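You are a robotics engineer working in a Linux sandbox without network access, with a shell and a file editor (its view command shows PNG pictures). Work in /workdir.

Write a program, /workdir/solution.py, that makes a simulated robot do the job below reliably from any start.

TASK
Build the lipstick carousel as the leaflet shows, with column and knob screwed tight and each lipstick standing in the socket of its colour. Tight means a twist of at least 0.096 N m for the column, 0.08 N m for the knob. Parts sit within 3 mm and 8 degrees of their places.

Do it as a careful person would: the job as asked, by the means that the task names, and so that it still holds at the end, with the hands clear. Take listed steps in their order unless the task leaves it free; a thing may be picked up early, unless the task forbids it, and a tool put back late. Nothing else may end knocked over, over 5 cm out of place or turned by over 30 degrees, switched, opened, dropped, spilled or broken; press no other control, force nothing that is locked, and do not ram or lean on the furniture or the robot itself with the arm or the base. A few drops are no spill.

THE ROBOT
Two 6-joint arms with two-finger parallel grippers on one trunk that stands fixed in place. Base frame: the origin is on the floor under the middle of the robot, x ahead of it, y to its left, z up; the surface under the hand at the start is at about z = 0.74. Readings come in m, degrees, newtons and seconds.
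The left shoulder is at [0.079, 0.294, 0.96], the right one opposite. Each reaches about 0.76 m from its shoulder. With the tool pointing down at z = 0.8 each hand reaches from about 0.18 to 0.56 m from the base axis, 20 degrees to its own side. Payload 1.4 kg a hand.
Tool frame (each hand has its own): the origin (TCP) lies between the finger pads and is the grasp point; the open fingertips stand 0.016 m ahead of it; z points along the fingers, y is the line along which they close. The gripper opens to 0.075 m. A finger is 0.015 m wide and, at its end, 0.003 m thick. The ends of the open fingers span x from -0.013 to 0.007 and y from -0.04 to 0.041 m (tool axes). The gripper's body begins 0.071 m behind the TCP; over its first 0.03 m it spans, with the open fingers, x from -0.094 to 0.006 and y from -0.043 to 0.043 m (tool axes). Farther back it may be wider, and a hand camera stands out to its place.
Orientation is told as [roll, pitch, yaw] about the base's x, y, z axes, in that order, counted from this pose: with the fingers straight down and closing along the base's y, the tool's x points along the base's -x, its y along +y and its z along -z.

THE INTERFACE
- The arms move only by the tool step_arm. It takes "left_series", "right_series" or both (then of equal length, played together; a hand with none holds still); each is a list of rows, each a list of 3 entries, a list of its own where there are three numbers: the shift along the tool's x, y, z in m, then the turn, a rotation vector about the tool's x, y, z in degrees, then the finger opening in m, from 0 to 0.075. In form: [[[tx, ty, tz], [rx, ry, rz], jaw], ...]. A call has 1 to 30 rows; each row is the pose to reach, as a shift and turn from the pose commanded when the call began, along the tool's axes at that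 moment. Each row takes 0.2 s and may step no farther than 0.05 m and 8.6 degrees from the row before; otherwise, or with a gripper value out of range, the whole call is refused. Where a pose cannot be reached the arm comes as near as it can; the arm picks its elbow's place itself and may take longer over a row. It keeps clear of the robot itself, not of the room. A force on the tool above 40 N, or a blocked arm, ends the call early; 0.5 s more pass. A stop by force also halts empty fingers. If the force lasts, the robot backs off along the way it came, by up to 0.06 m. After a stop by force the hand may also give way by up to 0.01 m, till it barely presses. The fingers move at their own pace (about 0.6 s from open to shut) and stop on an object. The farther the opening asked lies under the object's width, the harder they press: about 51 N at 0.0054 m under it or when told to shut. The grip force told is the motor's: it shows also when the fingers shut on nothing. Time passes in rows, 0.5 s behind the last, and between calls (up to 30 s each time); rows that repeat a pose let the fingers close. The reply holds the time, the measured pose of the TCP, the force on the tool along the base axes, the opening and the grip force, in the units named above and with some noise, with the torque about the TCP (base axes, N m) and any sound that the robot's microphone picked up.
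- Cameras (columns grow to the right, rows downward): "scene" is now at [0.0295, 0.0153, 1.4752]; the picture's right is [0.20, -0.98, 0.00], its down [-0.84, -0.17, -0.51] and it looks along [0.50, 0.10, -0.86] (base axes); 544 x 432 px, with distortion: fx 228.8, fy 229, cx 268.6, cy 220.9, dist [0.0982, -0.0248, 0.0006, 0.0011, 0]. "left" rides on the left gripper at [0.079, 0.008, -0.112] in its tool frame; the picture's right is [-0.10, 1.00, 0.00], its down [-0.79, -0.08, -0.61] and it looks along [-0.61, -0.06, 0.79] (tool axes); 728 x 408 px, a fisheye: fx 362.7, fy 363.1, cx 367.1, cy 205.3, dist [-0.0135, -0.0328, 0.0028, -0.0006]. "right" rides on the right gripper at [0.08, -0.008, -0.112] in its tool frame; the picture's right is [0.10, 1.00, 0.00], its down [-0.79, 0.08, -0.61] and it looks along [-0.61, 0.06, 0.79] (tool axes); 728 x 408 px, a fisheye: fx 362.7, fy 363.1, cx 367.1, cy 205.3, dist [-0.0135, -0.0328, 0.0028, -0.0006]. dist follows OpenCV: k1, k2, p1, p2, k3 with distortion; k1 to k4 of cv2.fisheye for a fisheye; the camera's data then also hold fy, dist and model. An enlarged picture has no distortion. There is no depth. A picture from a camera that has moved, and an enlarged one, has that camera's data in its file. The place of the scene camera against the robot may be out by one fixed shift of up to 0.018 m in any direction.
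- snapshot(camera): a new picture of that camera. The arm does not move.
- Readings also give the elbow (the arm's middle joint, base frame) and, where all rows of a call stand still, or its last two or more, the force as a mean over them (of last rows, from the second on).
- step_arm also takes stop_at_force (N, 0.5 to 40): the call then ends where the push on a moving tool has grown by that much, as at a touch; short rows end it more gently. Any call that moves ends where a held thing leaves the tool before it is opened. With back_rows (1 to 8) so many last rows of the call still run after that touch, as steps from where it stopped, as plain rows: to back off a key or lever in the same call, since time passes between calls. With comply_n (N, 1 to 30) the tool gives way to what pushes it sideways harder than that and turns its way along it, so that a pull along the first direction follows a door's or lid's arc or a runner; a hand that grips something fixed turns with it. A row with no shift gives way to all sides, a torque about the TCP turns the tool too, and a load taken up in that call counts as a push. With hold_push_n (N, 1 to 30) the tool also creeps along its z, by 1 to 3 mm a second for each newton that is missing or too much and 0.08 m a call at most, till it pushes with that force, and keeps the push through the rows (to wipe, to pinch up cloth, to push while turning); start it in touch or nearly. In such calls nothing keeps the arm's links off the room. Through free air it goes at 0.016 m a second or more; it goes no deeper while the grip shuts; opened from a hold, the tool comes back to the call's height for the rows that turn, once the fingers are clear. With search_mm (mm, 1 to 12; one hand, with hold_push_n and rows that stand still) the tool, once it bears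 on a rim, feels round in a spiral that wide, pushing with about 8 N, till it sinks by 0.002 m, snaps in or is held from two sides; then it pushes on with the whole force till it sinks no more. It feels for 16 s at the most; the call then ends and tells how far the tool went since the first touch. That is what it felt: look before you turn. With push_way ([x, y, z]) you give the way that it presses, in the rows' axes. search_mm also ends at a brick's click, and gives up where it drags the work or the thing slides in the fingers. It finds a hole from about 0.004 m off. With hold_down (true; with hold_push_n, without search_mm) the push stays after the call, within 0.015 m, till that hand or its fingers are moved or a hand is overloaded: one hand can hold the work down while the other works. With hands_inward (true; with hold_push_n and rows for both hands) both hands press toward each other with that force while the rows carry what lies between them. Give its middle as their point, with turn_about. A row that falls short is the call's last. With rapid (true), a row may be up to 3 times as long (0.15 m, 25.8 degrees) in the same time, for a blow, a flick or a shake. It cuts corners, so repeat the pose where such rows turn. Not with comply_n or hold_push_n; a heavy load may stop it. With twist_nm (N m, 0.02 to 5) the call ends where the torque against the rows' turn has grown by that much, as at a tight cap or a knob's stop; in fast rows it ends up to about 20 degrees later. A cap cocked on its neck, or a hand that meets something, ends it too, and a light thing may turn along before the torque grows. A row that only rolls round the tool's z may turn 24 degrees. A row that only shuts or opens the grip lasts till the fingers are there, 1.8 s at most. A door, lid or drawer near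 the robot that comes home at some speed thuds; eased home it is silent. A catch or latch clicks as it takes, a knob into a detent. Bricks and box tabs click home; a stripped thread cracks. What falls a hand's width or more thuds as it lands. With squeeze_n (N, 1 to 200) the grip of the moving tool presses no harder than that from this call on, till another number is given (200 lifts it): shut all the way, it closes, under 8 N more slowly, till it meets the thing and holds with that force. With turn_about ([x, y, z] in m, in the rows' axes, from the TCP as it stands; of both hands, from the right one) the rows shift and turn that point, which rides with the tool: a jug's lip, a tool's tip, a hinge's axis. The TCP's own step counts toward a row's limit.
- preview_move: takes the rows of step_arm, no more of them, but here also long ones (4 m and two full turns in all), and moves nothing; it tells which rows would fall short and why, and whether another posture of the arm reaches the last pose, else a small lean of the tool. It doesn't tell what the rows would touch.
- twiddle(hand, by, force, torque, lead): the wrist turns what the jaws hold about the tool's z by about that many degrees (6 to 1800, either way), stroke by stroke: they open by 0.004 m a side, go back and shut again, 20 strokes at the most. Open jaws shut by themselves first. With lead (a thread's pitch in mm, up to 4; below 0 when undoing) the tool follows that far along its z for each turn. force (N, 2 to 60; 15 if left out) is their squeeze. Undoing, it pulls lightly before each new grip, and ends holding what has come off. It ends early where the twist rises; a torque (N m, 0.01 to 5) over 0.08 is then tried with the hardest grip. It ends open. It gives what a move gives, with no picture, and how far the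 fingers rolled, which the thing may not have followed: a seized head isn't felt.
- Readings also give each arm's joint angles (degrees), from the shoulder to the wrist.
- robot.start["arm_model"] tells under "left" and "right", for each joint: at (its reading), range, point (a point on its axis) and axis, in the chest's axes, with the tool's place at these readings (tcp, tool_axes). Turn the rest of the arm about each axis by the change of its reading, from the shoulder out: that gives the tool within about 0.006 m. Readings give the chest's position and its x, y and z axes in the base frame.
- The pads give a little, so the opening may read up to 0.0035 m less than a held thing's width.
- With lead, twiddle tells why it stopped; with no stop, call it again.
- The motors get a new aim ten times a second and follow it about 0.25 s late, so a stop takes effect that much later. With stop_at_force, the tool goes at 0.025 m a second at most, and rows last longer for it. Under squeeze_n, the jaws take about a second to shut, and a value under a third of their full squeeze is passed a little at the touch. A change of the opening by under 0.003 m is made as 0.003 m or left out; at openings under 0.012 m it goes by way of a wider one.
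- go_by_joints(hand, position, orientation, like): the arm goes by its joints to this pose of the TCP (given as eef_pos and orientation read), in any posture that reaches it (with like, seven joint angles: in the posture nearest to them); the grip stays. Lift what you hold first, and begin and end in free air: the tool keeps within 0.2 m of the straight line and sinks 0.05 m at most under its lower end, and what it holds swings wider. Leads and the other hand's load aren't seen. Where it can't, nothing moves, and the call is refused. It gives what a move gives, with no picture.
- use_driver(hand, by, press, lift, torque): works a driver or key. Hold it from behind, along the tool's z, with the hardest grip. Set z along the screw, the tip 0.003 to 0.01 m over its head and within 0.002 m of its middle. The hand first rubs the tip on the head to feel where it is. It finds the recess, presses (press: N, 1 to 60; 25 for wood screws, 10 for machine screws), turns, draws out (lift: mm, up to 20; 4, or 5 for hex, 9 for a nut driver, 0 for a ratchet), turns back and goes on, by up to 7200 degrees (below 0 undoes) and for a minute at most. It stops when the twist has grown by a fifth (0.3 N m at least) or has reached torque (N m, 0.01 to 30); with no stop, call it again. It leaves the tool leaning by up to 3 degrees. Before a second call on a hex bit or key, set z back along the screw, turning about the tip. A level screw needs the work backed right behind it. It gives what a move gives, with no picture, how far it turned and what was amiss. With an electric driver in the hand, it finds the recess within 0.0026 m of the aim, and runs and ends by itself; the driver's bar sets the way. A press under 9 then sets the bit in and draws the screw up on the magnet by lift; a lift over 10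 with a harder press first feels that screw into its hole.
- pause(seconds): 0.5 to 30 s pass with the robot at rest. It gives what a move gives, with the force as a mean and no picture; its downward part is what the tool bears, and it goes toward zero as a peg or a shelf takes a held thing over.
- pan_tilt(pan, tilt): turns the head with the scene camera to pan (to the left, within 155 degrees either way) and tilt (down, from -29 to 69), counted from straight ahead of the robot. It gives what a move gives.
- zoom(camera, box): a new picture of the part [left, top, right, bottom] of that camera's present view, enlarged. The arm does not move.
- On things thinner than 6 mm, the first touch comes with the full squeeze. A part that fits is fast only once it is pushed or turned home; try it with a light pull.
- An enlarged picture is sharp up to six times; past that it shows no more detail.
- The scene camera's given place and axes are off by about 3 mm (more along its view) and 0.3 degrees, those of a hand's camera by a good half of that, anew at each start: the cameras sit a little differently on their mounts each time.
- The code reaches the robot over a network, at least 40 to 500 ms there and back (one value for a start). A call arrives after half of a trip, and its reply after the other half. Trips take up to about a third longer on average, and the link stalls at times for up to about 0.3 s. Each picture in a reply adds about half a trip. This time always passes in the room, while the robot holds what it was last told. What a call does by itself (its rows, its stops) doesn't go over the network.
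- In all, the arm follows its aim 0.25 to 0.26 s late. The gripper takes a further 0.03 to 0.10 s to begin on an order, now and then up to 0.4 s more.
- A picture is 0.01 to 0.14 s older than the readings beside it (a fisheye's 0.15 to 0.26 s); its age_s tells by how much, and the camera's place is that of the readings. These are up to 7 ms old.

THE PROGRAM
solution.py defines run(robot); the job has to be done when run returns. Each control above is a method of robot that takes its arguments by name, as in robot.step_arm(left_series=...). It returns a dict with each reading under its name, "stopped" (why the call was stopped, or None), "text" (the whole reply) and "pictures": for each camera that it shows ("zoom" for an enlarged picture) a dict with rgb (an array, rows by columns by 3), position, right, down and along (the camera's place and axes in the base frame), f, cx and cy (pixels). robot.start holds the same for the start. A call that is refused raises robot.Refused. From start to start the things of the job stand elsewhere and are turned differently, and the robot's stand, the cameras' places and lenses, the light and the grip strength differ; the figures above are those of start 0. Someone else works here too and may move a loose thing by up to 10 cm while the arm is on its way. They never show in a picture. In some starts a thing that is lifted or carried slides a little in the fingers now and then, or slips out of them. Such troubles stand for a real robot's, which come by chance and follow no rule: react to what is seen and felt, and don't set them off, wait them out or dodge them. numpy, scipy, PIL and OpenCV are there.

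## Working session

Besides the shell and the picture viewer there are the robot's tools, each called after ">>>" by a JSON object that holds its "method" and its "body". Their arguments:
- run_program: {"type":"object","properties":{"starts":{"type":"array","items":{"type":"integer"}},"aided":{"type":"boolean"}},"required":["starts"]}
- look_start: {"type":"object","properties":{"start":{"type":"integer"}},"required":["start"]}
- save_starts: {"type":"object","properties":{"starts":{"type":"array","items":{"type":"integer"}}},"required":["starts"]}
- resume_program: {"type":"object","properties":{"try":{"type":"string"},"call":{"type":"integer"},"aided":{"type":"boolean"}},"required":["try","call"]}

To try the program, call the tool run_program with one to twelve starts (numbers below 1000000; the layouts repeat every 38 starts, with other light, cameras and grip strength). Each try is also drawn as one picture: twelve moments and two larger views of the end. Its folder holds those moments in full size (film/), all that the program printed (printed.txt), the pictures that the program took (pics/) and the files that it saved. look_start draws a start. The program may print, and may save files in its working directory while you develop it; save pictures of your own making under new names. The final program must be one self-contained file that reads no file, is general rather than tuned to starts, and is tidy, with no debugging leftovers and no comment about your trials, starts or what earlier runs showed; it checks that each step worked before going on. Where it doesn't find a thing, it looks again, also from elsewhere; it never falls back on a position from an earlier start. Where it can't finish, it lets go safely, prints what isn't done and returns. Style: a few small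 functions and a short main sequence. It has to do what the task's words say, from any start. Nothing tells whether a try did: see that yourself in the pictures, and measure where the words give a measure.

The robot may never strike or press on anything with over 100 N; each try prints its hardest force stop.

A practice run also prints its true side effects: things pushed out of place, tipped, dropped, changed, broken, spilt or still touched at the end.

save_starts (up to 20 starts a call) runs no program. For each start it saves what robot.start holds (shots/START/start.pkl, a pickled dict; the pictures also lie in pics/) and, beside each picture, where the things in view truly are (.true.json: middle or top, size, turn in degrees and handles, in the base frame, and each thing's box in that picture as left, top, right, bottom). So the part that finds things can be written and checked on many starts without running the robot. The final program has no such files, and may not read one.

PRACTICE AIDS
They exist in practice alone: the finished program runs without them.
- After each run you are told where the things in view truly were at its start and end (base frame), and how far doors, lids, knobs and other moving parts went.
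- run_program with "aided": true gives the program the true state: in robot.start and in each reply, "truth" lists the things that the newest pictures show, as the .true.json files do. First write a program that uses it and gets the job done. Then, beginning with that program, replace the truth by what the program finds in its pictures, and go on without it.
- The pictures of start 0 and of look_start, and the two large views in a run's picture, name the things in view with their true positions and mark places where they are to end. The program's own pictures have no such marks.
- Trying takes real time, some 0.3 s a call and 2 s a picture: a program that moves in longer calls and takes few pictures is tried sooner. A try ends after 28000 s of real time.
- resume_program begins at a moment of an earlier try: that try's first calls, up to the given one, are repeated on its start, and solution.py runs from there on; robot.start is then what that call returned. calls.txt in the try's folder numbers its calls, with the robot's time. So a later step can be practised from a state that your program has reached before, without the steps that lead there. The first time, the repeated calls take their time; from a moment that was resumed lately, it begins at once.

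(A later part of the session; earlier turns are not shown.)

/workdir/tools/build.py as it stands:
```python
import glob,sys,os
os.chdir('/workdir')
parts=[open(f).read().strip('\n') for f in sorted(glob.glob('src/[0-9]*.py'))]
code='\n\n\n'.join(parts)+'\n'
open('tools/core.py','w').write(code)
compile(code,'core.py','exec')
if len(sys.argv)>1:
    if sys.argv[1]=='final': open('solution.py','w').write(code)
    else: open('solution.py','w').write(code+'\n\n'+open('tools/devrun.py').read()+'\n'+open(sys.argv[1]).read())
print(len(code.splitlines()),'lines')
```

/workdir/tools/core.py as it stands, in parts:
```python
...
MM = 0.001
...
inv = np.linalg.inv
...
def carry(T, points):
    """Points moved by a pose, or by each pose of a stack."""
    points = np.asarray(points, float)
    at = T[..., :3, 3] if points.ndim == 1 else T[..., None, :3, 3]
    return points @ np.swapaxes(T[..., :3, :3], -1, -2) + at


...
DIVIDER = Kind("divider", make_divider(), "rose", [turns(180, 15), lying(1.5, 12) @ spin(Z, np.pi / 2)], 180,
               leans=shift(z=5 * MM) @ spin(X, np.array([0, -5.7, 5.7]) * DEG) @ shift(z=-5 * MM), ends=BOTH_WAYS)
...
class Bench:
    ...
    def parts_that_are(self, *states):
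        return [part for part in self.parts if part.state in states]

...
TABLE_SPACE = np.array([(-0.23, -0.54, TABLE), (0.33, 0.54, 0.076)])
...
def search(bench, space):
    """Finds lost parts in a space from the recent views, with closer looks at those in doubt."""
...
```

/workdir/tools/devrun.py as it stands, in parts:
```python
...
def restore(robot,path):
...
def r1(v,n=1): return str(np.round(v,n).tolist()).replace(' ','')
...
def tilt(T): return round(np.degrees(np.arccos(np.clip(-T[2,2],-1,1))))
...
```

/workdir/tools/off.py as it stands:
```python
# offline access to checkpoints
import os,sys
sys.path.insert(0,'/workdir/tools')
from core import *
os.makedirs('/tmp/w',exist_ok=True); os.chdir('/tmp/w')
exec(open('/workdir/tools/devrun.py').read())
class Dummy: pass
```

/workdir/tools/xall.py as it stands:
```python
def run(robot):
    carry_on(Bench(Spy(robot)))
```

```bash
cd /workdir; head -c 7000 runs/028_start7/log.txt | cut -c1-260
```

```text
   creep call 32 2 [-0.0,-0.1,0.1,0.4,0.2,0.7]
 found call 51 [('divide', 'l', '[48.0,88.0,30.0]', 0, 1), ('divide', 'l', '[48.0,118.0,30.0]', 0, 1), ('divide', 'l', '[49.0,148.0,30.0]', 0, 1), ('divide', 'l', '[49.0,178.0,30.0]', 0, 1), ('red li', 'l', '[-14.0,-191.0,36.0]', 0, 1), ('orange', 'l', '[-136.
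## 8 build_in bearing ring call 51 t 136
 take bearing ring right call 51 merit -0.8 w 48 at [0.0,0.0,18.0] tilts 0 0 from [-27.0,128.0,0.0] to [0.0,0.0,16.0] 0
   part [-0.0,0.0,0.0,0.7,0.3,-0.0] 1.00/100  ([0.3, -0.5, 0.3], 0.1, 0)
   grip [0.0,-2.0,0.0,-0.6,-0.2,-0.1] 0.74/69  ([-0.2, -0.9, 0.2], 1.9, 0)
   dabs [7.7] [-0.1,0.2,0.0]
   let go [0.0,0.1,-0.2,-0.6,-0.9,0.8] [-0.5  1.5  2.8]
   part [0.0,0.1,-0.0,0.2,0.2,-0.2] 0.54/100  ([0.3, 0.2, -0.4], 0.1, 0)
   part [-0.1,-0.0,-0.0,0.4,-0.1,-1.0] 0.67/200  ([0.5, -0.1, -1.1], 0.1, 0)
## 9 build_in lower tier call 77 t 190
 take lower tier left call 77 merit -2.0 w 28 at [-7.0,-3.0,27.0] tilts 49 49 from [-1.0,343.0,0.0] to [0.0,-0.0,24.0] 0
   part [0.0,-0.0,-0.1,-0.1,-0.5,0.0] 0.83/100  ([-0.4, -1.4, -0.1], 0.0, 0)
   stopped 87 row 16 (left hand): the held thing left the tool
 !! put call 87: the left arm was stopped in row 16 (left hand): the held thing left the tool; the commanded pose is now the measured one
   let go [0.0,0.0,0.0,0.0,0.0,0.0] [-0.2 -0.7  0.1]
   TRUTH call 94 lower tier at [-4.0,143.0,55.0] t34 off 145
   TRUTH call 94 divider at [83.0,178.0,30.0] t0 off 35
   TRUTH call 94 divider at [59.0,146.0,30.0] t4 off 10
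   TRUTH call 94 divider at [53.0,88.0,30.0] t0 off 5
 !! call 97 gone: divider ([-5.5, -0.2, -0.1], 0.0, 0)
 !! call 97 gone: divider ([-0.6, 0.4, -0.2], 0.1, 0)
 !! call 97 gone: divider ([-10.0, 2.0, -0.3], 0.0, 4)
 !! call 97 gone: divider ([-10.1, 32.0, -0.2], 0.0, 4)
 !! call 109 gone: divider ([0.0, -0.8, -0.1], 0.0, 0)
   creep call 132 2 [-0.2,0.2,0.3,-0.3,-0.3,-0.3]
 !! call 151 gone: divider ([0.1, -0.8, -0.3], 0.1, 0)
 !! call 174 gone: divider ([-0.1, -0.7, 0.0], 0.0, 0)
   TRUTH call 177 divider at [49.0,118.0,30.0] t0 off 30
 !! call 193 gone: divider ([-0.1, -0.7, 0.0], 0.0, 0)
 !! search call 193: no outlook on that place
 !! call 202 gone: divider ([-0.2, -0.8, 0.1], 0.0, 0)
 !! call 218 gone: divider ([0.0, -0.6, -0.2], 0.0, 0)
 found call 241 [('divide', 'l', '[49.0,118.0,30.0]', 0, 1), ('divide', 'l', '[53.0,88.0,30.0]', 0, 1), ('divide', 'l', '[53.0,87.0,30.0]', 0, 1), ('lower ', 'l', '[-4.0,142.0,55.0]', 34, 0)]
 take lower tier right call 241 merit -0.2 w 28 at [-2.0,-3.0,32.0] tilts 14 28 from [3.0,139.0,43.0] to [0.0,-0.0,24.0] 0
   part [0.0,0.1,-0.2,-0.1,-0.1,0.0] 0.85/100  ([-0.2, -1.0, -0.2], 33.5, 34)
   carousel False [0.0,0.0,0.0] 0.05/1 [0.1,-0.0] l foot[0.0,0.0,33.0]y-135t0
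   grip [0.0,0.1,0.4,-0.2,-0.5,-0.1] 0.73/531  ([-0.5, -2.2, 0.2], 0.6, 1)
   dabs [6.1] [-0.0,0.9,0.0]
   let go [-0.1,0.1,0.0,-0.1,-0.3,-0.1] [-0.5 -0.4  1.9]
   part [0.1,-0.0,0.0,0.5,-0.9,0.0] 0.78/100  ([-0.1, -1.7, -0.3], 0.1, 0)
## 10 build_in divider call 264 t 741
 take divider right call 264 merit -0.2 w 3 at [-13.0,0.0,49.0] tilts 21 21 from [49.0,118.0,-0.0] to [44.0,8.0,29.0] 0
   part [-0.0,0.0,0.2,0.5,0.5,-0.0] 0.85/100  ([0.5, -0.0, -0.0], 0.0, 0)
   grip [0.4,-0.9,-0.0,1.2,0.4,0.7] 0.84/37  ([0.1, 0.0, -0.6], 0.4, 1)
   dabs [8.0] [-0.1,0.6,0.0]
   let go [0.1,0.0,-0.1,0.1,0.3,-0.3] [0.2 0.  1.2]
   part [-0.2,0.6,-0.1,0.1,-0.1,0.5] 0.92/100  ([-1.0, -0.7, 0.5], 0.7, 0)
## 11 build_in divider call 289 t 786
 take divider right call 289 merit -0.1 w 3 at [-10.0,0.0,48.0] tilts 13 13 from [53.0,88.0,-0.0] to [-9.0,44.0,29.0] 0
   part [0.0,-0.0,-0.7,-0.0,0.1,-0.0] 0.86/100  ([-0.2, -0.6, -0.0], 0.0, 0)
 !! call 300 gone: divider ([-5.7, -59.2, 0.1], 0.0, 4)
   grip [0.1,0.1,0.1,0.1,0.2,0.0] 0.69/42  ([0.3, -2.8, -2.3], 0.6, 1)
   dabs [6.9] [-0.4,-0.1,-0.0]
   let go [-0.2,0.4,0.1,0.4,0.3,-0.5] [0.2 0.8 0.5]
   carousel True [-1.0,1.1,-0.5] 0.86/317 [0.6,-1.5] l foot[0.0,0.0,33.0]y-135t0
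   part [-0.5,-0.2,0.7,-0.3,0.3,0.7] 0.92/100  ([0.4, -1.7, 0.7], 0.6, 0)
## 12 build_in divider call 315 t 830
 found call 324 [('divide', 'l', '[83.0,179.0,30.0]', 0, 1)]
 take divider right call 324 merit -1.3 w 50 at [-0.0,-5.0,60.0] tilts 33 33 from [83.0,179.0,-0.0] to [-44.0,-8.0,29.0] 0
   part [0.0,0.0,-0.6,-0.4,-1.5,-0.0] 0.91/100  ([-0.5, -1.0, -0.1], 0.1, 0)
   carousel True [-0.2,-0.5,-1.4] 0.68/262 [0.0,-2.9] l foot[0.0,0.0,33.0]y-135t0
   grip [0.3,-0.1,-0.1,0.0,1.0,-0.6] 0.68/71  ([0.6, -2.5, -0.8], 0.4, 0)
   dabs [8.0] [0.1,-0.5,0.0]
   let go [0.1,0.2,0.3,-1.2,0.5,-0.6] [ 0.2 -1.5  3.1]
   TRUTH call 350 divider at [46.0,8.0,59.0] t0 off 4
   TRUTH call 350 divider at [-7.0,47.0,59.0] t0 off 5
   part [-0.2,-0.2,-0.1,-0.8,0.4,0.1] 0.92/100  ([0.4, -1.8, 0.1], 0.2, 0)
## 13 build_in divider call 350 t 892
 take divider right call 350 merit -0.8 w 3 at [-16.0,0.0,42.0] tilts 52 52 from [47.0,149.0,0.0] to [8.0,-46.0,29.0] 0
   part [6.4,0.0,-0.4,-9.4,-2.0,-0.8] 0.67/100  ([-20.8, 0.7, -0.8], 0.8, 4)
 !! take call 354: things have moved
 take divider right call 354 merit -0.3 w 3 at [-13.0,0.0,35.0] tilts 29 28 from [38.0,147.0,-1.0] to [8.0,-46.0,29.0] 0
   creep call 355 2 [-0.0,0.1,0.1,-0.4,-0.2,-0.5]
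   part [5.7,0.3,-0.6,-0.1,0.7,0.0] 0.69/100  ([-20.8, -1.6, -0.9], 6.4, 4)
 !! call 367 gone: column ([281.0, -54.0, 612.7], 90.1, 90)
 !! call 367 gone: knob ([-64.0, -3.0, 11.7], 0.1, 90)
   TRUTH call 367 bearing ring at [-11.0,0.0,30.0] t6 off 16
   TRUTH call 367 lower tier at [-9.0,1.0,48.0] t6 off 14
   TRUTH call 367 divider at [-49.0,-9.0,77.0] t18 off 19
   TRUTH call 367 divider at [12.0,-22.0,104.0] t3 off 23
   TRUTH call 367 divider at [39.0,8.0,64.0] t9 off 8
   TRUTH call 367 divider at [-15.0,46.0,69.0] t12 off 13
   TRUTH call 367 upper tier at [114.0,-312.0,9.0] t9 off 5
   TRUTH call 367 lipstick at [31.0,-187.0,16.0] t96 off 50
   TRUTH call 367 lipstick at [-153.0,142.0,-2.0] t90 off 17
   TRUTH call 367 lipstick at [41.0,-279.0,15.0] t95 off 55
   TRUTH call 367 lipstick at [2.0,-105.0,26.0] t96 off 46
   TRUTH call 367 lipstick at [-143.0,-501.0,-2.0] t90 off 248
   TRUTH call 367 column at [-383.0,-81.0,-600.0] t90 off 676
   TRUTH call 367 knob at [160.0,-54.0,2.0] t90 off 65
 !! follow_carousel call 367: the carousel is not where it should be
   TRUTH call 371 divider at [71.0,117.0,62.0] t1 off 22
   carousel True [0.5,1.4,-1.0] 0.40/224 [1.8,-2.9] l foot[-11.0,1.0,43.0]y-133t6
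   grip [0.0,-11.3,0.0,9.6,-0.3,1.1] 0.74/31 UNLOCATED ([-18.3, -0.4, -0.4], 11.2, 1)
   dabs [1.5,1.7,1.6,1.6,2.0,1.8,6.5] [0.0,-2.0,-0.0]
   enter False [0.6,0.4,0.3,-4.2,0.1,7.4] 
```

```bash
cd /workdir; export PYTHONPATH=$PYTHONPATH:/workdir/tools OMP_NUM_THREADS=1
cat > tools/t_s2.py <<'EOF'
from off import *
import core,time
for path in sys.argv[1:]:
    b=restore(Dummy(),'/workdir/runs/'+path); t=time.time()
    class NoLook(Exception): pass
    def la(*a): print('   wants look'); return None
    b.look_at=la
    for p in b.parts:
        if p.kind is DIVIDER and p.state=='loose' : p.state='lost'
    lost=b.parts_that_are('lost')
    print(path,len(b.views),[(p.kind.name,p.pose is not None and r1(p.middle/MM,0)) for p in lost])
    Bi=inv(b.TB); print('  truth',[(r1(carry(Bi,o['centre'])/MM,0),o['tilt']) for o in b.robot.seen if o['name'] in('divider','lower tier')])
    search(b,TABLE_SPACE)
    for p in lost: print('  ',p.kind.name,p.state,r1(p.middle/MM,0),180-tilt(p.pose),p.flat)
    print('  t',time.time()-t)
EOF
timeout 550 python tools/t_s2.py 028_start7/cp_s101.pkl 028_start7/cp_s160.pkl 028_start7/cp_s237.pkl 028_start7/cp_s324.pkl
```

```text
028_start7/cp_s101.pkl 3 [('divider', '[48.0,88.0,30.0]'), ('divider', '[48.0,118.0,30.0]'), ('divider', '[49.0,148.0,30.0]'), ('divider', '[49.0,178.0,30.0]'), ('lower tier', '[-1.0,2.0,89.0]')]
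  truth [('[-4.0,143.0,55.0]', 34), ('[83.0,178.0,30.0]', 0), ('[59.0,146.0,30.0]', 4), ('[49.0,118.0,30.0]', 0), ('[53.0,88.0,30.0]', 0)]
   wants look
   wants look
   wants look
   wants look
   wants look
   wants look
   wants look
   wants look
   wants look
   wants look
   wants look
   wants look
   wants look
   wants look
   wants look
   divider lost [48.0,88.0,30.0] 0 True
   divider lost [48.0,118.0,30.0] 0 True
   divider lost [49.0,148.0,30.0] 0 True
   divider lost [49.0,178.0,30.0] 0 True
   lower tier lost [-1.0,2.0,89.0] 1 True
  t 73.49494767189026
028_start7/cp_s160.pkl 8 [('divider', '[53.0,88.0,30.0]'), ('divider', '[48.0,118.0,30.0]'), ('divider', '[49.0,148.0,30.0]'), ('divider', '[53.0,88.0,30.0]'), ('lower tier', '[-1.0,2.0,89.0]')]
  truth [('[-4.0,143.0,55.0]', 34), ('[83.0,178.0,30.0]', 0), ('[59.0,146.0,30.0]', 4), ('[49.0,118.0,30.0]', 0), ('[53.0,88.0,30.0]', 0)]
   wants look
   wants look
   wants look
   wants look
   wants look
   wants look
   divider loose [53.0,88.0,30.0] 0 True
   divider loose [49.0,121.0,30.0] 6 True
   divider loose [53.0,93.0,30.0] 0 True
   divider lost [53.0,88.0,30.0] 0 True
   lower tier loose [-4.0,142.0,55.0] 34 False
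  t 52.75897192955017
028_start7/cp_s237.pkl 3 [('divider', '[53.0,88.0,30.0]'), ('divider', '[53.0,88.0,30.0]'), ('divider', '[53.0,87.0,30.0]'), ('divider', '[53.0,88.0,30.0]')]
  truth [('[-4.0,143.0,55.0]', 34), ('[83.0,178.0,30.0]', 0), ('[59.0,146.0,30.0]', 4), ('[49.0,118.0,30.0]', 0), ('[53.0,88.0,30.0]', 0)]
   wants look
   wants look
   wants look
   wants look
   wants look
   wants look
   divider loose [53.0,88.0,30.0] 0 True
   divider loose [49.0,118.0,30.0] 0 True
   divider lost [53.0,87.0,30.0] 0 True
   divider lost [53.0,88.0,30.0] 0 True
  t 24.80323600769043
028_start7/cp_s324.pkl 3 [('divider', '[53.0,87.0,30.0]'), ('divider', '[47.0,152.0,30.0]')]
  truth [('[0.0,0.0,39.0]', 0), ('[83.0,178.0,30.0]', 0), ('[59.0,146.0,30.0]', 4), ('[46.0,6.0,59.0]', 0), ('[-7.0,45.0,59.0]', 0)]
   wants look
   wants look
   wants look
   divider loose [83.0,179.0,30.0] 0 True
   divider lost [47.0,152.0,30.0] 6 True
  t 12.8165123462677
```

```bash
cd /workdir; python tools/build.py tools/xall.py
```

```text
2286 lines
```

>>> {"method": "run_program", "body": {"starts": [6,7], "aided": true}}

```text
start 6: the program ran to its end; ended at 1686 s after 778 calls; force stops 0; side effects: none; picture: runs/033_start6/film.png
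truly, at the start (base frame, m): bearing ring middle [0.418, 0.158, 0.756], turned -90.0 degrees; lower tier middle [0.396, 0.291, 0.767], turned -81.0 degrees; divider middle [0.528, 0.218, 0.782], turned 0.0 degrees; divider middle [0.528, 0.188, 0.782], turned 0.0 degrees; divider middle [0.528, 0.158, 0.782], turned 0.0 degrees; divider middle [0.528, 0.128, 0.782], turned 0.0 degrees; upper tier middle [0.448, -0.24, 0.764], turned -87.0 degrees; lipstick middle [0.617, -0.105, 0.75], turned -93.0 degrees; lipstick middle [0.615, 0.027, 0.761], turned 49.0 degrees; lipstick middle [0.546, -0.172, 0.788], turned -90.0 degrees; lipstick middle [0.462, -0.124, 0.788], turned -95.0 degrees; lipstick middle [0.45, -0.386, 0.75], turned 0.0 degrees; column middle [0.392, -0.06, 0.764], turned 126.0 degrees; knob middle [0.403, -0.121, 0.766], turned -5.0 degrees; carousel foot middle [0.48, 0.04, 0.785], turned -90.0 degrees; carousel board middle [0.48, 0.04, 0.752], turned -90.0 degrees
truly, at the end (base frame, m): lower tier middle [0.48, 0.039, 0.791], turned -100.0 degrees; divider middle [0.473, -0.006, 0.811], turned -100.0 degrees; divider middle [0.488, 0.084, 0.811], turned -100.0 degrees; divider middle [0.525, 0.031, 0.811], turned -10.0 degrees; divider middle [0.434, 0.044, 0.811], turned -10.0 degrees; upper tier middle [0.48, 0.039, 0.87], turned -51.0 degrees; lipstick middle [0.447, 0.013, 0.899], turned -6.0 degrees; lipstick middle [0.495, 0.0, 0.899], turned 50.0 degrees; lipstick middle [0.523, 0.041, 0.899], turned -122.0 degrees; lipstick middle [0.491, 0.079, 0.899], turned -110.0 degrees; lipstick middle [0.445, 0.062, 0.899], turned 24.0 degrees; column middle [0.48, 0.039, 0.851], turned -150.0 degrees; knob middle [0.48, 0.039, 0.897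], turned -40.0 degrees; carousel foot middle [0.48, 0.039, 0.785], turned -91.0 degrees
done ['divider [-46.0,5.0,59.0] t6'] foot [0.0,-1.0]

start 7: the program ran to its end; ended at 1608 s after 730 calls; force stops 0; side effects: none; picture: runs/033_start7/film.png
truly, at the start (base frame, m): bearing ring middle [0.51, -0.06, 0.756], turned 95.0 degrees; lower tier middle [0.681, 0.074, 0.767], turned -24.0 degrees; divider middle [0.598, -0.078, 0.782], turned -45.0 degrees; divider middle [0.577, -0.099, 0.782], turned -45.0 degrees; divider middle [0.556, -0.12, 0.782], turned -45.0 degrees; divider middle [0.535, -0.141, 0.782], turned -45.0 degrees; upper tier middle [0.296, -0.476, 0.762], turned -22.0 degrees; lipstick middle [0.293, -0.295, 0.788], turned -118.0 degrees; lipstick middle [0.444, 0.029, 0.75], turned 45.0 degrees; lipstick middle [0.224, -0.377, 0.788], turned 153.0 degrees; lipstick middle [0.337, -0.211, 0.788], turned 149.0 degrees; lipstick middle [0.199, -0.194, 0.75], turned -133.0 degrees; column middle [0.271, -0.194, 0.764], turned -9.0 degrees; knob middle [0.466, -0.278, 0.766], turned 135.0 degrees; carousel foot middle [0.438, -0.17, 0.785], turned -135.0 degrees; carousel board middle [0.438, -0.17, 0.752], turned -135.0 degrees
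truly, at the end (base frame, m): lower tier middle [0.44, -0.169, 0.791], turned -45.0 degrees; divider middle [0.407, -0.201, 0.811], turned -135.0 degrees; divider middle [0.408, -0.137, 0.811], turned -45.0 degrees; divider middle [0.472, -0.137, 0.811], turned 45.0 degrees; divider middle [0.472, -0.201, 0.811], turned -45.0 degrees; upper tier middle [0.44, -0.17, 0.87], turned 55.0 degrees; lipstick middle [0.475, -0.194, 0.899], turned -168.0 degrees; lipstick middle [0.473, -0.144, 0.899], turned -103.0 degrees; lipstick middle [0.426, -0.131, 0.899], turned 127.0 degrees; lipstick middle [0.398, -0.171, 0.899], turned -54.0 degrees; lipstick middle [0.428, -0.211, 0.899], turned -157.0 degrees; column middle [0.439, -0.169, 0.851], turned -175.0 degrees; knob middle [0.439, -0.169, 0.897], turned -20.0 degrees; carousel board middle [0.439, -0.17, 0.752], turned -135.0 degrees
done OK foot [0.0,1.0]
```

```bash
cd /workdir; cut -c1-200 runs/033_start6/log.txt | grep -v "let go\|creep"
```

```text
## 0 make_room upper tier call 15 t 42
 found call 46 [('divide', 'l', '[48.0,88.0,30.0]', 0, 1), ('divide', 'l', '[48.0,118.0,30.0]', 0, 1), ('divide', 'l', '[48.0,148.0,30.0]', 0, 1), ('divide', 'l', '[48.0,178.0,30.0]', 0, 1), ('red li'
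   aside red lipstick
 take red lipstick right call 46 merit -6.1 w 20 at [-11.0,0.0,8.0] tilts 32 29 from [101.0,-143.0,-2.0] to [-150.0,-384.0,-2.0] 90
   part 50 [0.0,-0.1,0.6,0.2,-0.0,-0.7] 0.77 r ([0.3, 0.2, -0.1], 89.2, 90)
   grip 58 [0.6,0.0,-0.2,0.0,-0.6,0.8] 0.58/66 r ([0.6, -0.8, 0.1], 90.6, 91)
   part 65 [-0.0,-0.0,0.2,2.1,-0.7,0.0] 0.66 r ([0.2, -0.7, 0.0], 90.0, 90)
   aside orange lipstick
 take orange lipstick right call 65 merit -3.4 w 19 at [-10.0,0.0,31.0] tilts 42 9 from [101.0,-11.0,-4.0] to [-165.0,-336.0,-2.0] 90
   part 68 [0.1,0.5,-0.5,1.0,0.6,-0.0] 0.80 r ([0.3, 0.4, -0.0], 69.7, 71)
   carousel False [0.0,0.0,0.0] 0.33/7 [0.0,0.0] l foot[0.0,0.0,33.0]y-90t0
   grip 77 [-0.2,0.1,-0.1,-0.3,1.0,-0.2] 0.75/71 r ([0.3, 0.1, 0.1], 89.9, 91)
   carousel False [0.0,0.0,0.0] 0.14/3 [0.0,0.0] l foot[0.0,0.0,33.0]y-90t0
   part 84 [0.0,-0.0,0.0,-0.8,-2.0,-0.0] 0.76 r ([0.2, 0.0, -0.0], 90.0, 90)
## 1 build_in bearing ring call 84 t 208
 take bearing ring left call 84 merit -0.8 w 48 at [-2.0,0.0,18.0] tilts 1 1 from [-62.0,118.0,0.0] to [0.0,0.0,16.0] 0
   part 88 [0.0,-0.0,-0.0,0.2,0.3,-0.0] 1.00 l ([0.1, 0.4, 0.2], 0.0, 0)
   grip 100 [2.2,-0.9,0.0,0.2,0.5,-0.3] 0.75/93 rl ([0.2, -0.1, 0.1], 2.5, 0)
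   dabs [7.1] [-0.7,0.7,0.0]
   part 114 [0.1,-0.6,0.0,0.6,-0.0,-0.6] 0.58 rl ([0.6, 0.8, -0.8], 0.6, 0)
   part 119 [-0.0,-0.7,0.0,0.4,-0.4,-0.2] 0.65 rll ([0.4, 0.5, -0.3], 0.7, 0)
## 2 build_in lower tier call 119 t 286
 take lower tier left call 119 merit -0.1 w 28 at [-1.0,-1.0,31.0] tilts 13 13 from [-84.0,251.0,0.0] to [0.0,-0.0,24.0] 0
   part 122 [0.0,-0.0,-0.1,0.1,0.8,0.0] 0.84 l ([0.0, 0.5, 0.0], 0.0, 0)
   grip 134 [-0.1,-0.0,-0.3,0.1,-0.7,-0.9] 0.86/831 rl ([0.2, 0.1, -0.5], 0.4, 0)
   dabs [0.7,0.3,6.5] [1.0,-1.1,0.0]
   part 152 [0.0,-0.1,-0.0,-0.6,0.4,-0.1] 0.84 rl ([0.7, 0.4, -0.5], 0.1, 0)
## 3 build_in divider call 152 t 346
 take divider left call 152 merit -0.0 w 3 at [-9.0,0.0,54.0] tilts 9 9 from [48.0,88.0,-0.0] to [-44.0,8.0,29.0] 0
   part 156 [0.0,-0.0,0.3,0.1,-0.0,-0.0] 0.88 l ([0.1, -0.1, -0.1], 0.1, 0)
   grip 167 [0.0,-0.2,0.1,0.3,-0.1,-0.1] 0.88/132 rl ([0.0, 0.7, 0.3], 0.2, 0)
   dabs [2.0,5.3] [-0.2,-0.9,-0.0]
   part 186 [0.1,-0.4,-0.2,-1.3,0.4,-0.0] 0.84 rl ([0.7, 0.2, -0.0], 0.4, 0)
 take divider left call 186 merit -0.1 w 3 at [-18.0,0.0,51.0] tilts 15 15 from [48.0,118.0,0.0] to [45.0,-7.0,29.0] 0
   part 190 [0.0,-0.0,-0.1,-0.1,-0.1,-0.0] 0.75 l ([-0.1, -0.3, 0.0], 0.1, 0)
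   grip 201 [-0.1,-0.3,-0.2,0.5,-0.2,-0.1] 0.81/108 rl ([-0.4, -0.2, -0.4], 0.5, 0)
   dabs [6.2] [-0.1,-0.6,0.0]
   part 218 [-0.4,-0.3,-0.1,0.3,-0.1,0.3] 0.82 rl ([0.2, 0.2, 0.3], 0.4, 0)
 take divider left call 218 merit -0.1 w 3 at [-4.0,0.0,50.0] tilts 19 19 from [48.0,148.0,0.0] to [7.0,45.0,29.0] 0
   part 222 [0.0,-0.0,0.2,-0.2,-0.0,-0.0] 0.86 l ([-0.2, -0.1, 0.1], 0.1, 0)
   grip 233 [-0.4,-0.0,0.1,-0.3,-1.3,0.7] 0.82/138 rl ([-0.3, -0.1, 0.3], 0.1, 0)
   dabs [8.0] [-0.9,0.1,-0.0]
   part 250 [0.1,7.4,0.1,-1.8,-0.4,-0.0] 0.75 rl ([0.6, 0.2, -0.3], 7.4, 3)
 take divider left call 250 merit -0.1 w 3 at [-8.0,0.0,32.0] tilts 20 19 from [48.0,178.0,0.0] to [-7.0,-43.0,29.0] 0
   part 254 [-0.0,-0.0,0.4,0.2,0.2,-0.0] 0.89 l ([0.1, 0.1, 0.1], 0.1, 0)
   grip 265 [-0.7,0.1,0.2,-0.1,-0.3,0.5] 0.83/112 rl ([0.2, -0.2, 0.5], 0.4, 0)
   dabs [0.8,1.0,7.6] [0.8,-0.1,-0.0]
   part 286 [0.3,0.0,0.1,-0.3,-0.2,-0.1] 0.82 rl ([-0.3, 0.0, -0.1], 0.3, 0)
## 4 check divider call 286 t 593
   part 296 [-0.3,-0.1,0.7,-1.7,-0.2,-0.2] 0.85 lll ([-0.0, 0.3, -0.2], 0.3, 0)
   part 296 [-0.1,0.0,0.4,0.2,-0.5,-0.3] 0.86 lll ([-0.2, 0.4, -0.3], 0.1, 0)
   part 296 [0.2,0.0,-0.3,0.0,0.2,-0.0] 0.77 lll ([0.4, 0.6, -0.0], 0.2, 0)
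   part 296 [-0.4,0.0,-0.3,-0.5,-1.1,-0.0] 0.83 lll ([-0.6, -0.2, -0.0], 0.4, 0)
## 5 build_in column call 296 t 617
 take column left call 296 merit -0.7 w 25 at [-11.0,0.0,44.0] tilts 37 54 from [-53.0,-75.0,13.0] to [0.0,1.0,60.0] 0
   part 299 [0.0,-0.0,0.1,0.3,0.1,-0.0] 0.81 l ([0.7, -0.1, 0.7], 90.1, 90)
   grip 307 [-0.1,0.4,-0.1,-0.5,-0.3,0.8] 0.91/82 l ([-1.8, -1.6, 0.1], 1.1, 1)
   dabs [0.7,6.7] [0.7,0.3,0.7]
   part 321 [-0.1,0.1,-0.0,0.1,-0.4,-0.5] 0.84 l ([-0.3, -0.6, -0.5], 0.1, 0)
## 6 screw column call 321 t 664
   before column[0.0,0.0,103.0]y-149t0
 stroke left 135.0 deg at [-4.0,-1.0,52.0] tilt 19
   twists [0.05, 0.08, 0.04, -0.05, 0.05, 0.07, 0.01, -0.04, 0.09, 0.06] squeeze 25
   twists [0.14, 0.08, 0.17] squeeze 25
   screwed r tier[0.0,0.0,39.0]y-100t0 r tier[-32.0,-280.0,12.0]y-87t0 column[0.0,0.0,99.0]y-149t0 knob[-77.0,-161.0,14.0]y-5t0 l foot[0.0,0.0,33.0]y-90t0
## 7 build_in upper tier call 395 t 848
 take upper tier right call 395 merit -0.5 w 25 at [-4.0,-1.0,25.0] tilts 27 27 from [-32.0,-280.0,0.0] to [-0.0,-0.0,106.0] 0
   part 399 [-0.0,0.0,-0.0,0.4,0.0,-0.1] 0.83 r ([0.4, 0.2, -0.1], 0.1, 0)
   grip 409 [-0.2,-0.1,0.1,0.1,0.1,-0.8] 0.66/516 lr ([0.1, -0.3, -0.9], 0.3, 0)
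   dabs [6.7] [0.3,0.1,0.0]
   part 423 [-0.2,-0.2,0.1,-0.3,0.2,-0.9] 0.69 lr ([0.4, 0.6, -1.2], 0.2, 0)
## 8 build_in knob call 423 t 905
 take knob left call 423 merit -0.1 w 27 at [-3.0,0.0,27.0] tilts 21 21 from [-77.0,-161.0,-0.0] to [1.0,0.0,140.0] 0
   TRUTH call 427 divider at [-46.0,6.0,59.0] t6 off 4
   part 427 [0.0,-0.0,0.0,0.2,0.4,0.0] 0.83 l ([0.4, 0.1, -0.6], 0.1, 0)
   grip 438 [0.4,0.5,-0.0,0.1,-0.3,-0.1] 0.86/81 rl ([0.0, 0.0, -0.5], 0.3, 0)
   dabs [1.6,1.8,2.0,3.1] [0.2,1.7,1.6]
   part 458 [0.6,0.3,0.0,0.2,0.5,-0.5] 0.76 rl ([0.5, 0.6, -1.0], 0.6, 0)
## 9 screw knob call 458 t 970
   before knob[0.0,-1.0,154.0]y-39t0
 stroke left 127.5 deg at [-0.0,-3.0,18.0] tilt 29
   twists [0.01, -0.01, 0.04, 0.05, -0.01, 0.03, 0.02, 0.03, -0.01, 0.0, 0.0, 0.0, 0.07, -0.01, 0.07, 0.02, 0.14, 0.16, 0.14, 0.2] squeeze 25
   screwed r tier[0.0,-1.0,39.0]y-100t0 r tier[0.0,-2.0,118.0]y-55t0 column[0.0,-1.0,99.0]y-150t0 knob[0.0,-1.0,145.0]y-40t0 l foot[0.0,-1.0,33.0]y-91t0
## 10 read_collars () call 568 t 1261
   carousel True [-0.2,0.6,-2.2] 0.66/300 [0.4,-3.6] l foot[0.0,-1.0,33.0]y-91t0
   sockets {'red': 3, 'orange': 4, 'pink': 0, 'purple': 1, 'brown': 2}
## 11 build_in red lipstick call 579 t 1290
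 take red lipstick right call 579 merit -1.0 w 19 at [-11.0,0.0,34.0] tilts 10 80 from [-148.0,-385.0,-2.0] to [-34.0,-28.0,111.0] 0
   part 583 [-0.0,-0.0,0.3,-0.2,1.6,-0.0] 0.88 r ([0.3, 0.8, 0.0], 90.0, 90)
   carousel True [0.1,0.2,1.5] 0.63/433 [0.6,-2.1] l foot[0.0,-1.0,33.0]y-91t0
   grip 595 [-0.1,-0.0,0.1,0.4,0.1,1.8] 0.67/91 lR ([-0.3, 1.0, -1.3], 0.3, 1)
   dabs [7.6] [-0.1,0.6,0.0]
   carousel True [1.9,-0.6,0.9] 0.86/308 [0.0,-1.2] l foot[0.0,-1.0,33.0]y-91t0
   part 609 [0.2,-0.1,0.0,0.0,0.2,-0.8] 0.89 lr ([0.5, 0.5, -0.8], 0.2, 0)
 take orange lipstick right call 609 merit -0.7 w 19 at [-12.0,0.0,57.0] tilts 31 59 from [-166.0,-338.0,-2.0] to [14.0,-41.0,111.0] 0
   part 614 [-0.0,0.0,-0.8,-1.1,-0.1,0.0] 0.67 r ([-0.4, -0.0, 0.0], 90.0, 90)
   grip 624 [-0.7,0.5,-0.1,-1.2,-2.2,0.9] 0.86/123 lr ([-0.1, 0.7, -0.5], 1.3, 1)
   dabs [3.7,6.9] [-0.7,-0.7,0.0]
   part 642 [0.2,0.0,-0.0,-0.4,-0.1,-0.9] 0.92 lr ([0.2, -0.5, -0.9], 0.2, 0)
 take pink lipstick right call 642 merit -0.4 w 19 at [-6.0,0.0,46.0] tilts 34 34 from [66.0,-212.0,2.0] to [42.0,1.0,111.0] 0
   part 646 [-0.0,-0.0,0.0,-0.2,-0.4,-0.0] 0.83 r ([-0.4, -0.3, 1.5], 0.2, 0)
   grip 656 [-0.1,0.1,0.0,0.3,0.7,0.2] 0.67/76 lr ([0.1, 0.4, 0.1], 0.4, 1)
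   dabs [0.7,1.0,1.7,1.7,0.9,2.0,0.9,0.7,1.0] [0.0,0.0,0.0]
   enter False [-0.1,-0.3,0.2,-2.1,-1.2,16.0] [-1.0,-0.0,0.0]
   grip 683 [-0.7,0.5,0.0,-0.2,-0.2,-0.0] 0.64/76 lr ([-0.1, 1.1, 0.3], 0.5, 1)
   dabs [1.7,6.6] [-1.4,0.6,-0.0]
   carousel True [0.6,1.4,-0.3] 0.77/305 [1.0,-0.9] l foot[0.0,-1.0,33.0]y-91t0
   part 700 [0.5,0.2,0.0,0.2,-0.0,0.1] 0.87 lr ([0.3, -0.1, 0.1], 0.5, 0)
 take purple lipstick left call 700 merit -0.2 w 19 at [-6.0,0.0,46.0] tilts 28 28 from [-18.0,-164.0,1.0] to [12.0,40.0,111.0] 0
   part 704 [0.0,-0.0,0.0,0.1,-0.2,0.0] 0.88 l ([0.2, 0.0, 0.6], 0.1, 0)
   grip 714 [0.2,0.2,-0.0,-0.0,-0.3,-0.2] 0.87/94 rl ([-0.5, -0.1, 0.7], 0.6, 0)
   dabs [9.8] [0.2,-0.2,0.0]
   part 728 [0.5,-0.2,0.0,0.1,0.2,-0.5] 0.94 rl ([-0.6, -0.4, -0.5], 0.5, 0)
 take brown lipstick right call 728 merit -1.2 w 19 at [-10.0,0.0,42.0] tilts 7 83 from [-30.0,-390.0,-2.0] to [-35.0,21.0,111.0] 0
   part 733 [0.0,-0.0,-0.0,0.0,-0.6,-0.0] 0.93 r ([-0.0, -0.4, -0.4], 89.9, 90)
   grip 745 [0.3,-0.8,-0.1,1.9,0.3,-2.9] 0.87/113 lR ([0.3, -0.3, -1.0], 0.7, 1)
   dabs [3.9,4.1,6.7] [2.0,-1.8,0.0]
   carousel True [-1.1,-0.8,1.6] 0.84/249 [0.3,-0.6] l foot[0.0,-1.0,33.0]y-91t0
   part 765 [0.0,-0.3,0.0,-0.5,0.4,-0.8] 0.82 lR ([-0.1, 1.3, -0.8], 0.3, 0)
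## 12 check red lipstick call 765 t 1648
   part 777 [-0.7,-0.1,-0.0,0.2,-0.8,-0.0] 0.81 llr ([0.3, -0.2, -0.1], 0.7, 0)
   part 777 [0.1,-0.1,-0.0,-0.3,0.4,-0.2] 0.90 llr ([-0.6, 0.2, -0.2], 0.2, 0)
   part 777 [0.0,0.1,0.0,0.2,0.4,0.4] 0.89 llr ([-0.8, 0.6, 0.4], 0.1, 0)
   part 777 [0.2,0.2,-0.0,-0.4,-0.2,-0.0] 0.92 llr ([-0.1, 0.4, -0.0], 0.3, 0)
   part 777 [-0.1,-0.4,-0.0,-0.4,0.2,-0.3] 0.80 llr ([-0.6, 0.7, -0.3], 0.4, 0)
## DONE 777 1679.4
```

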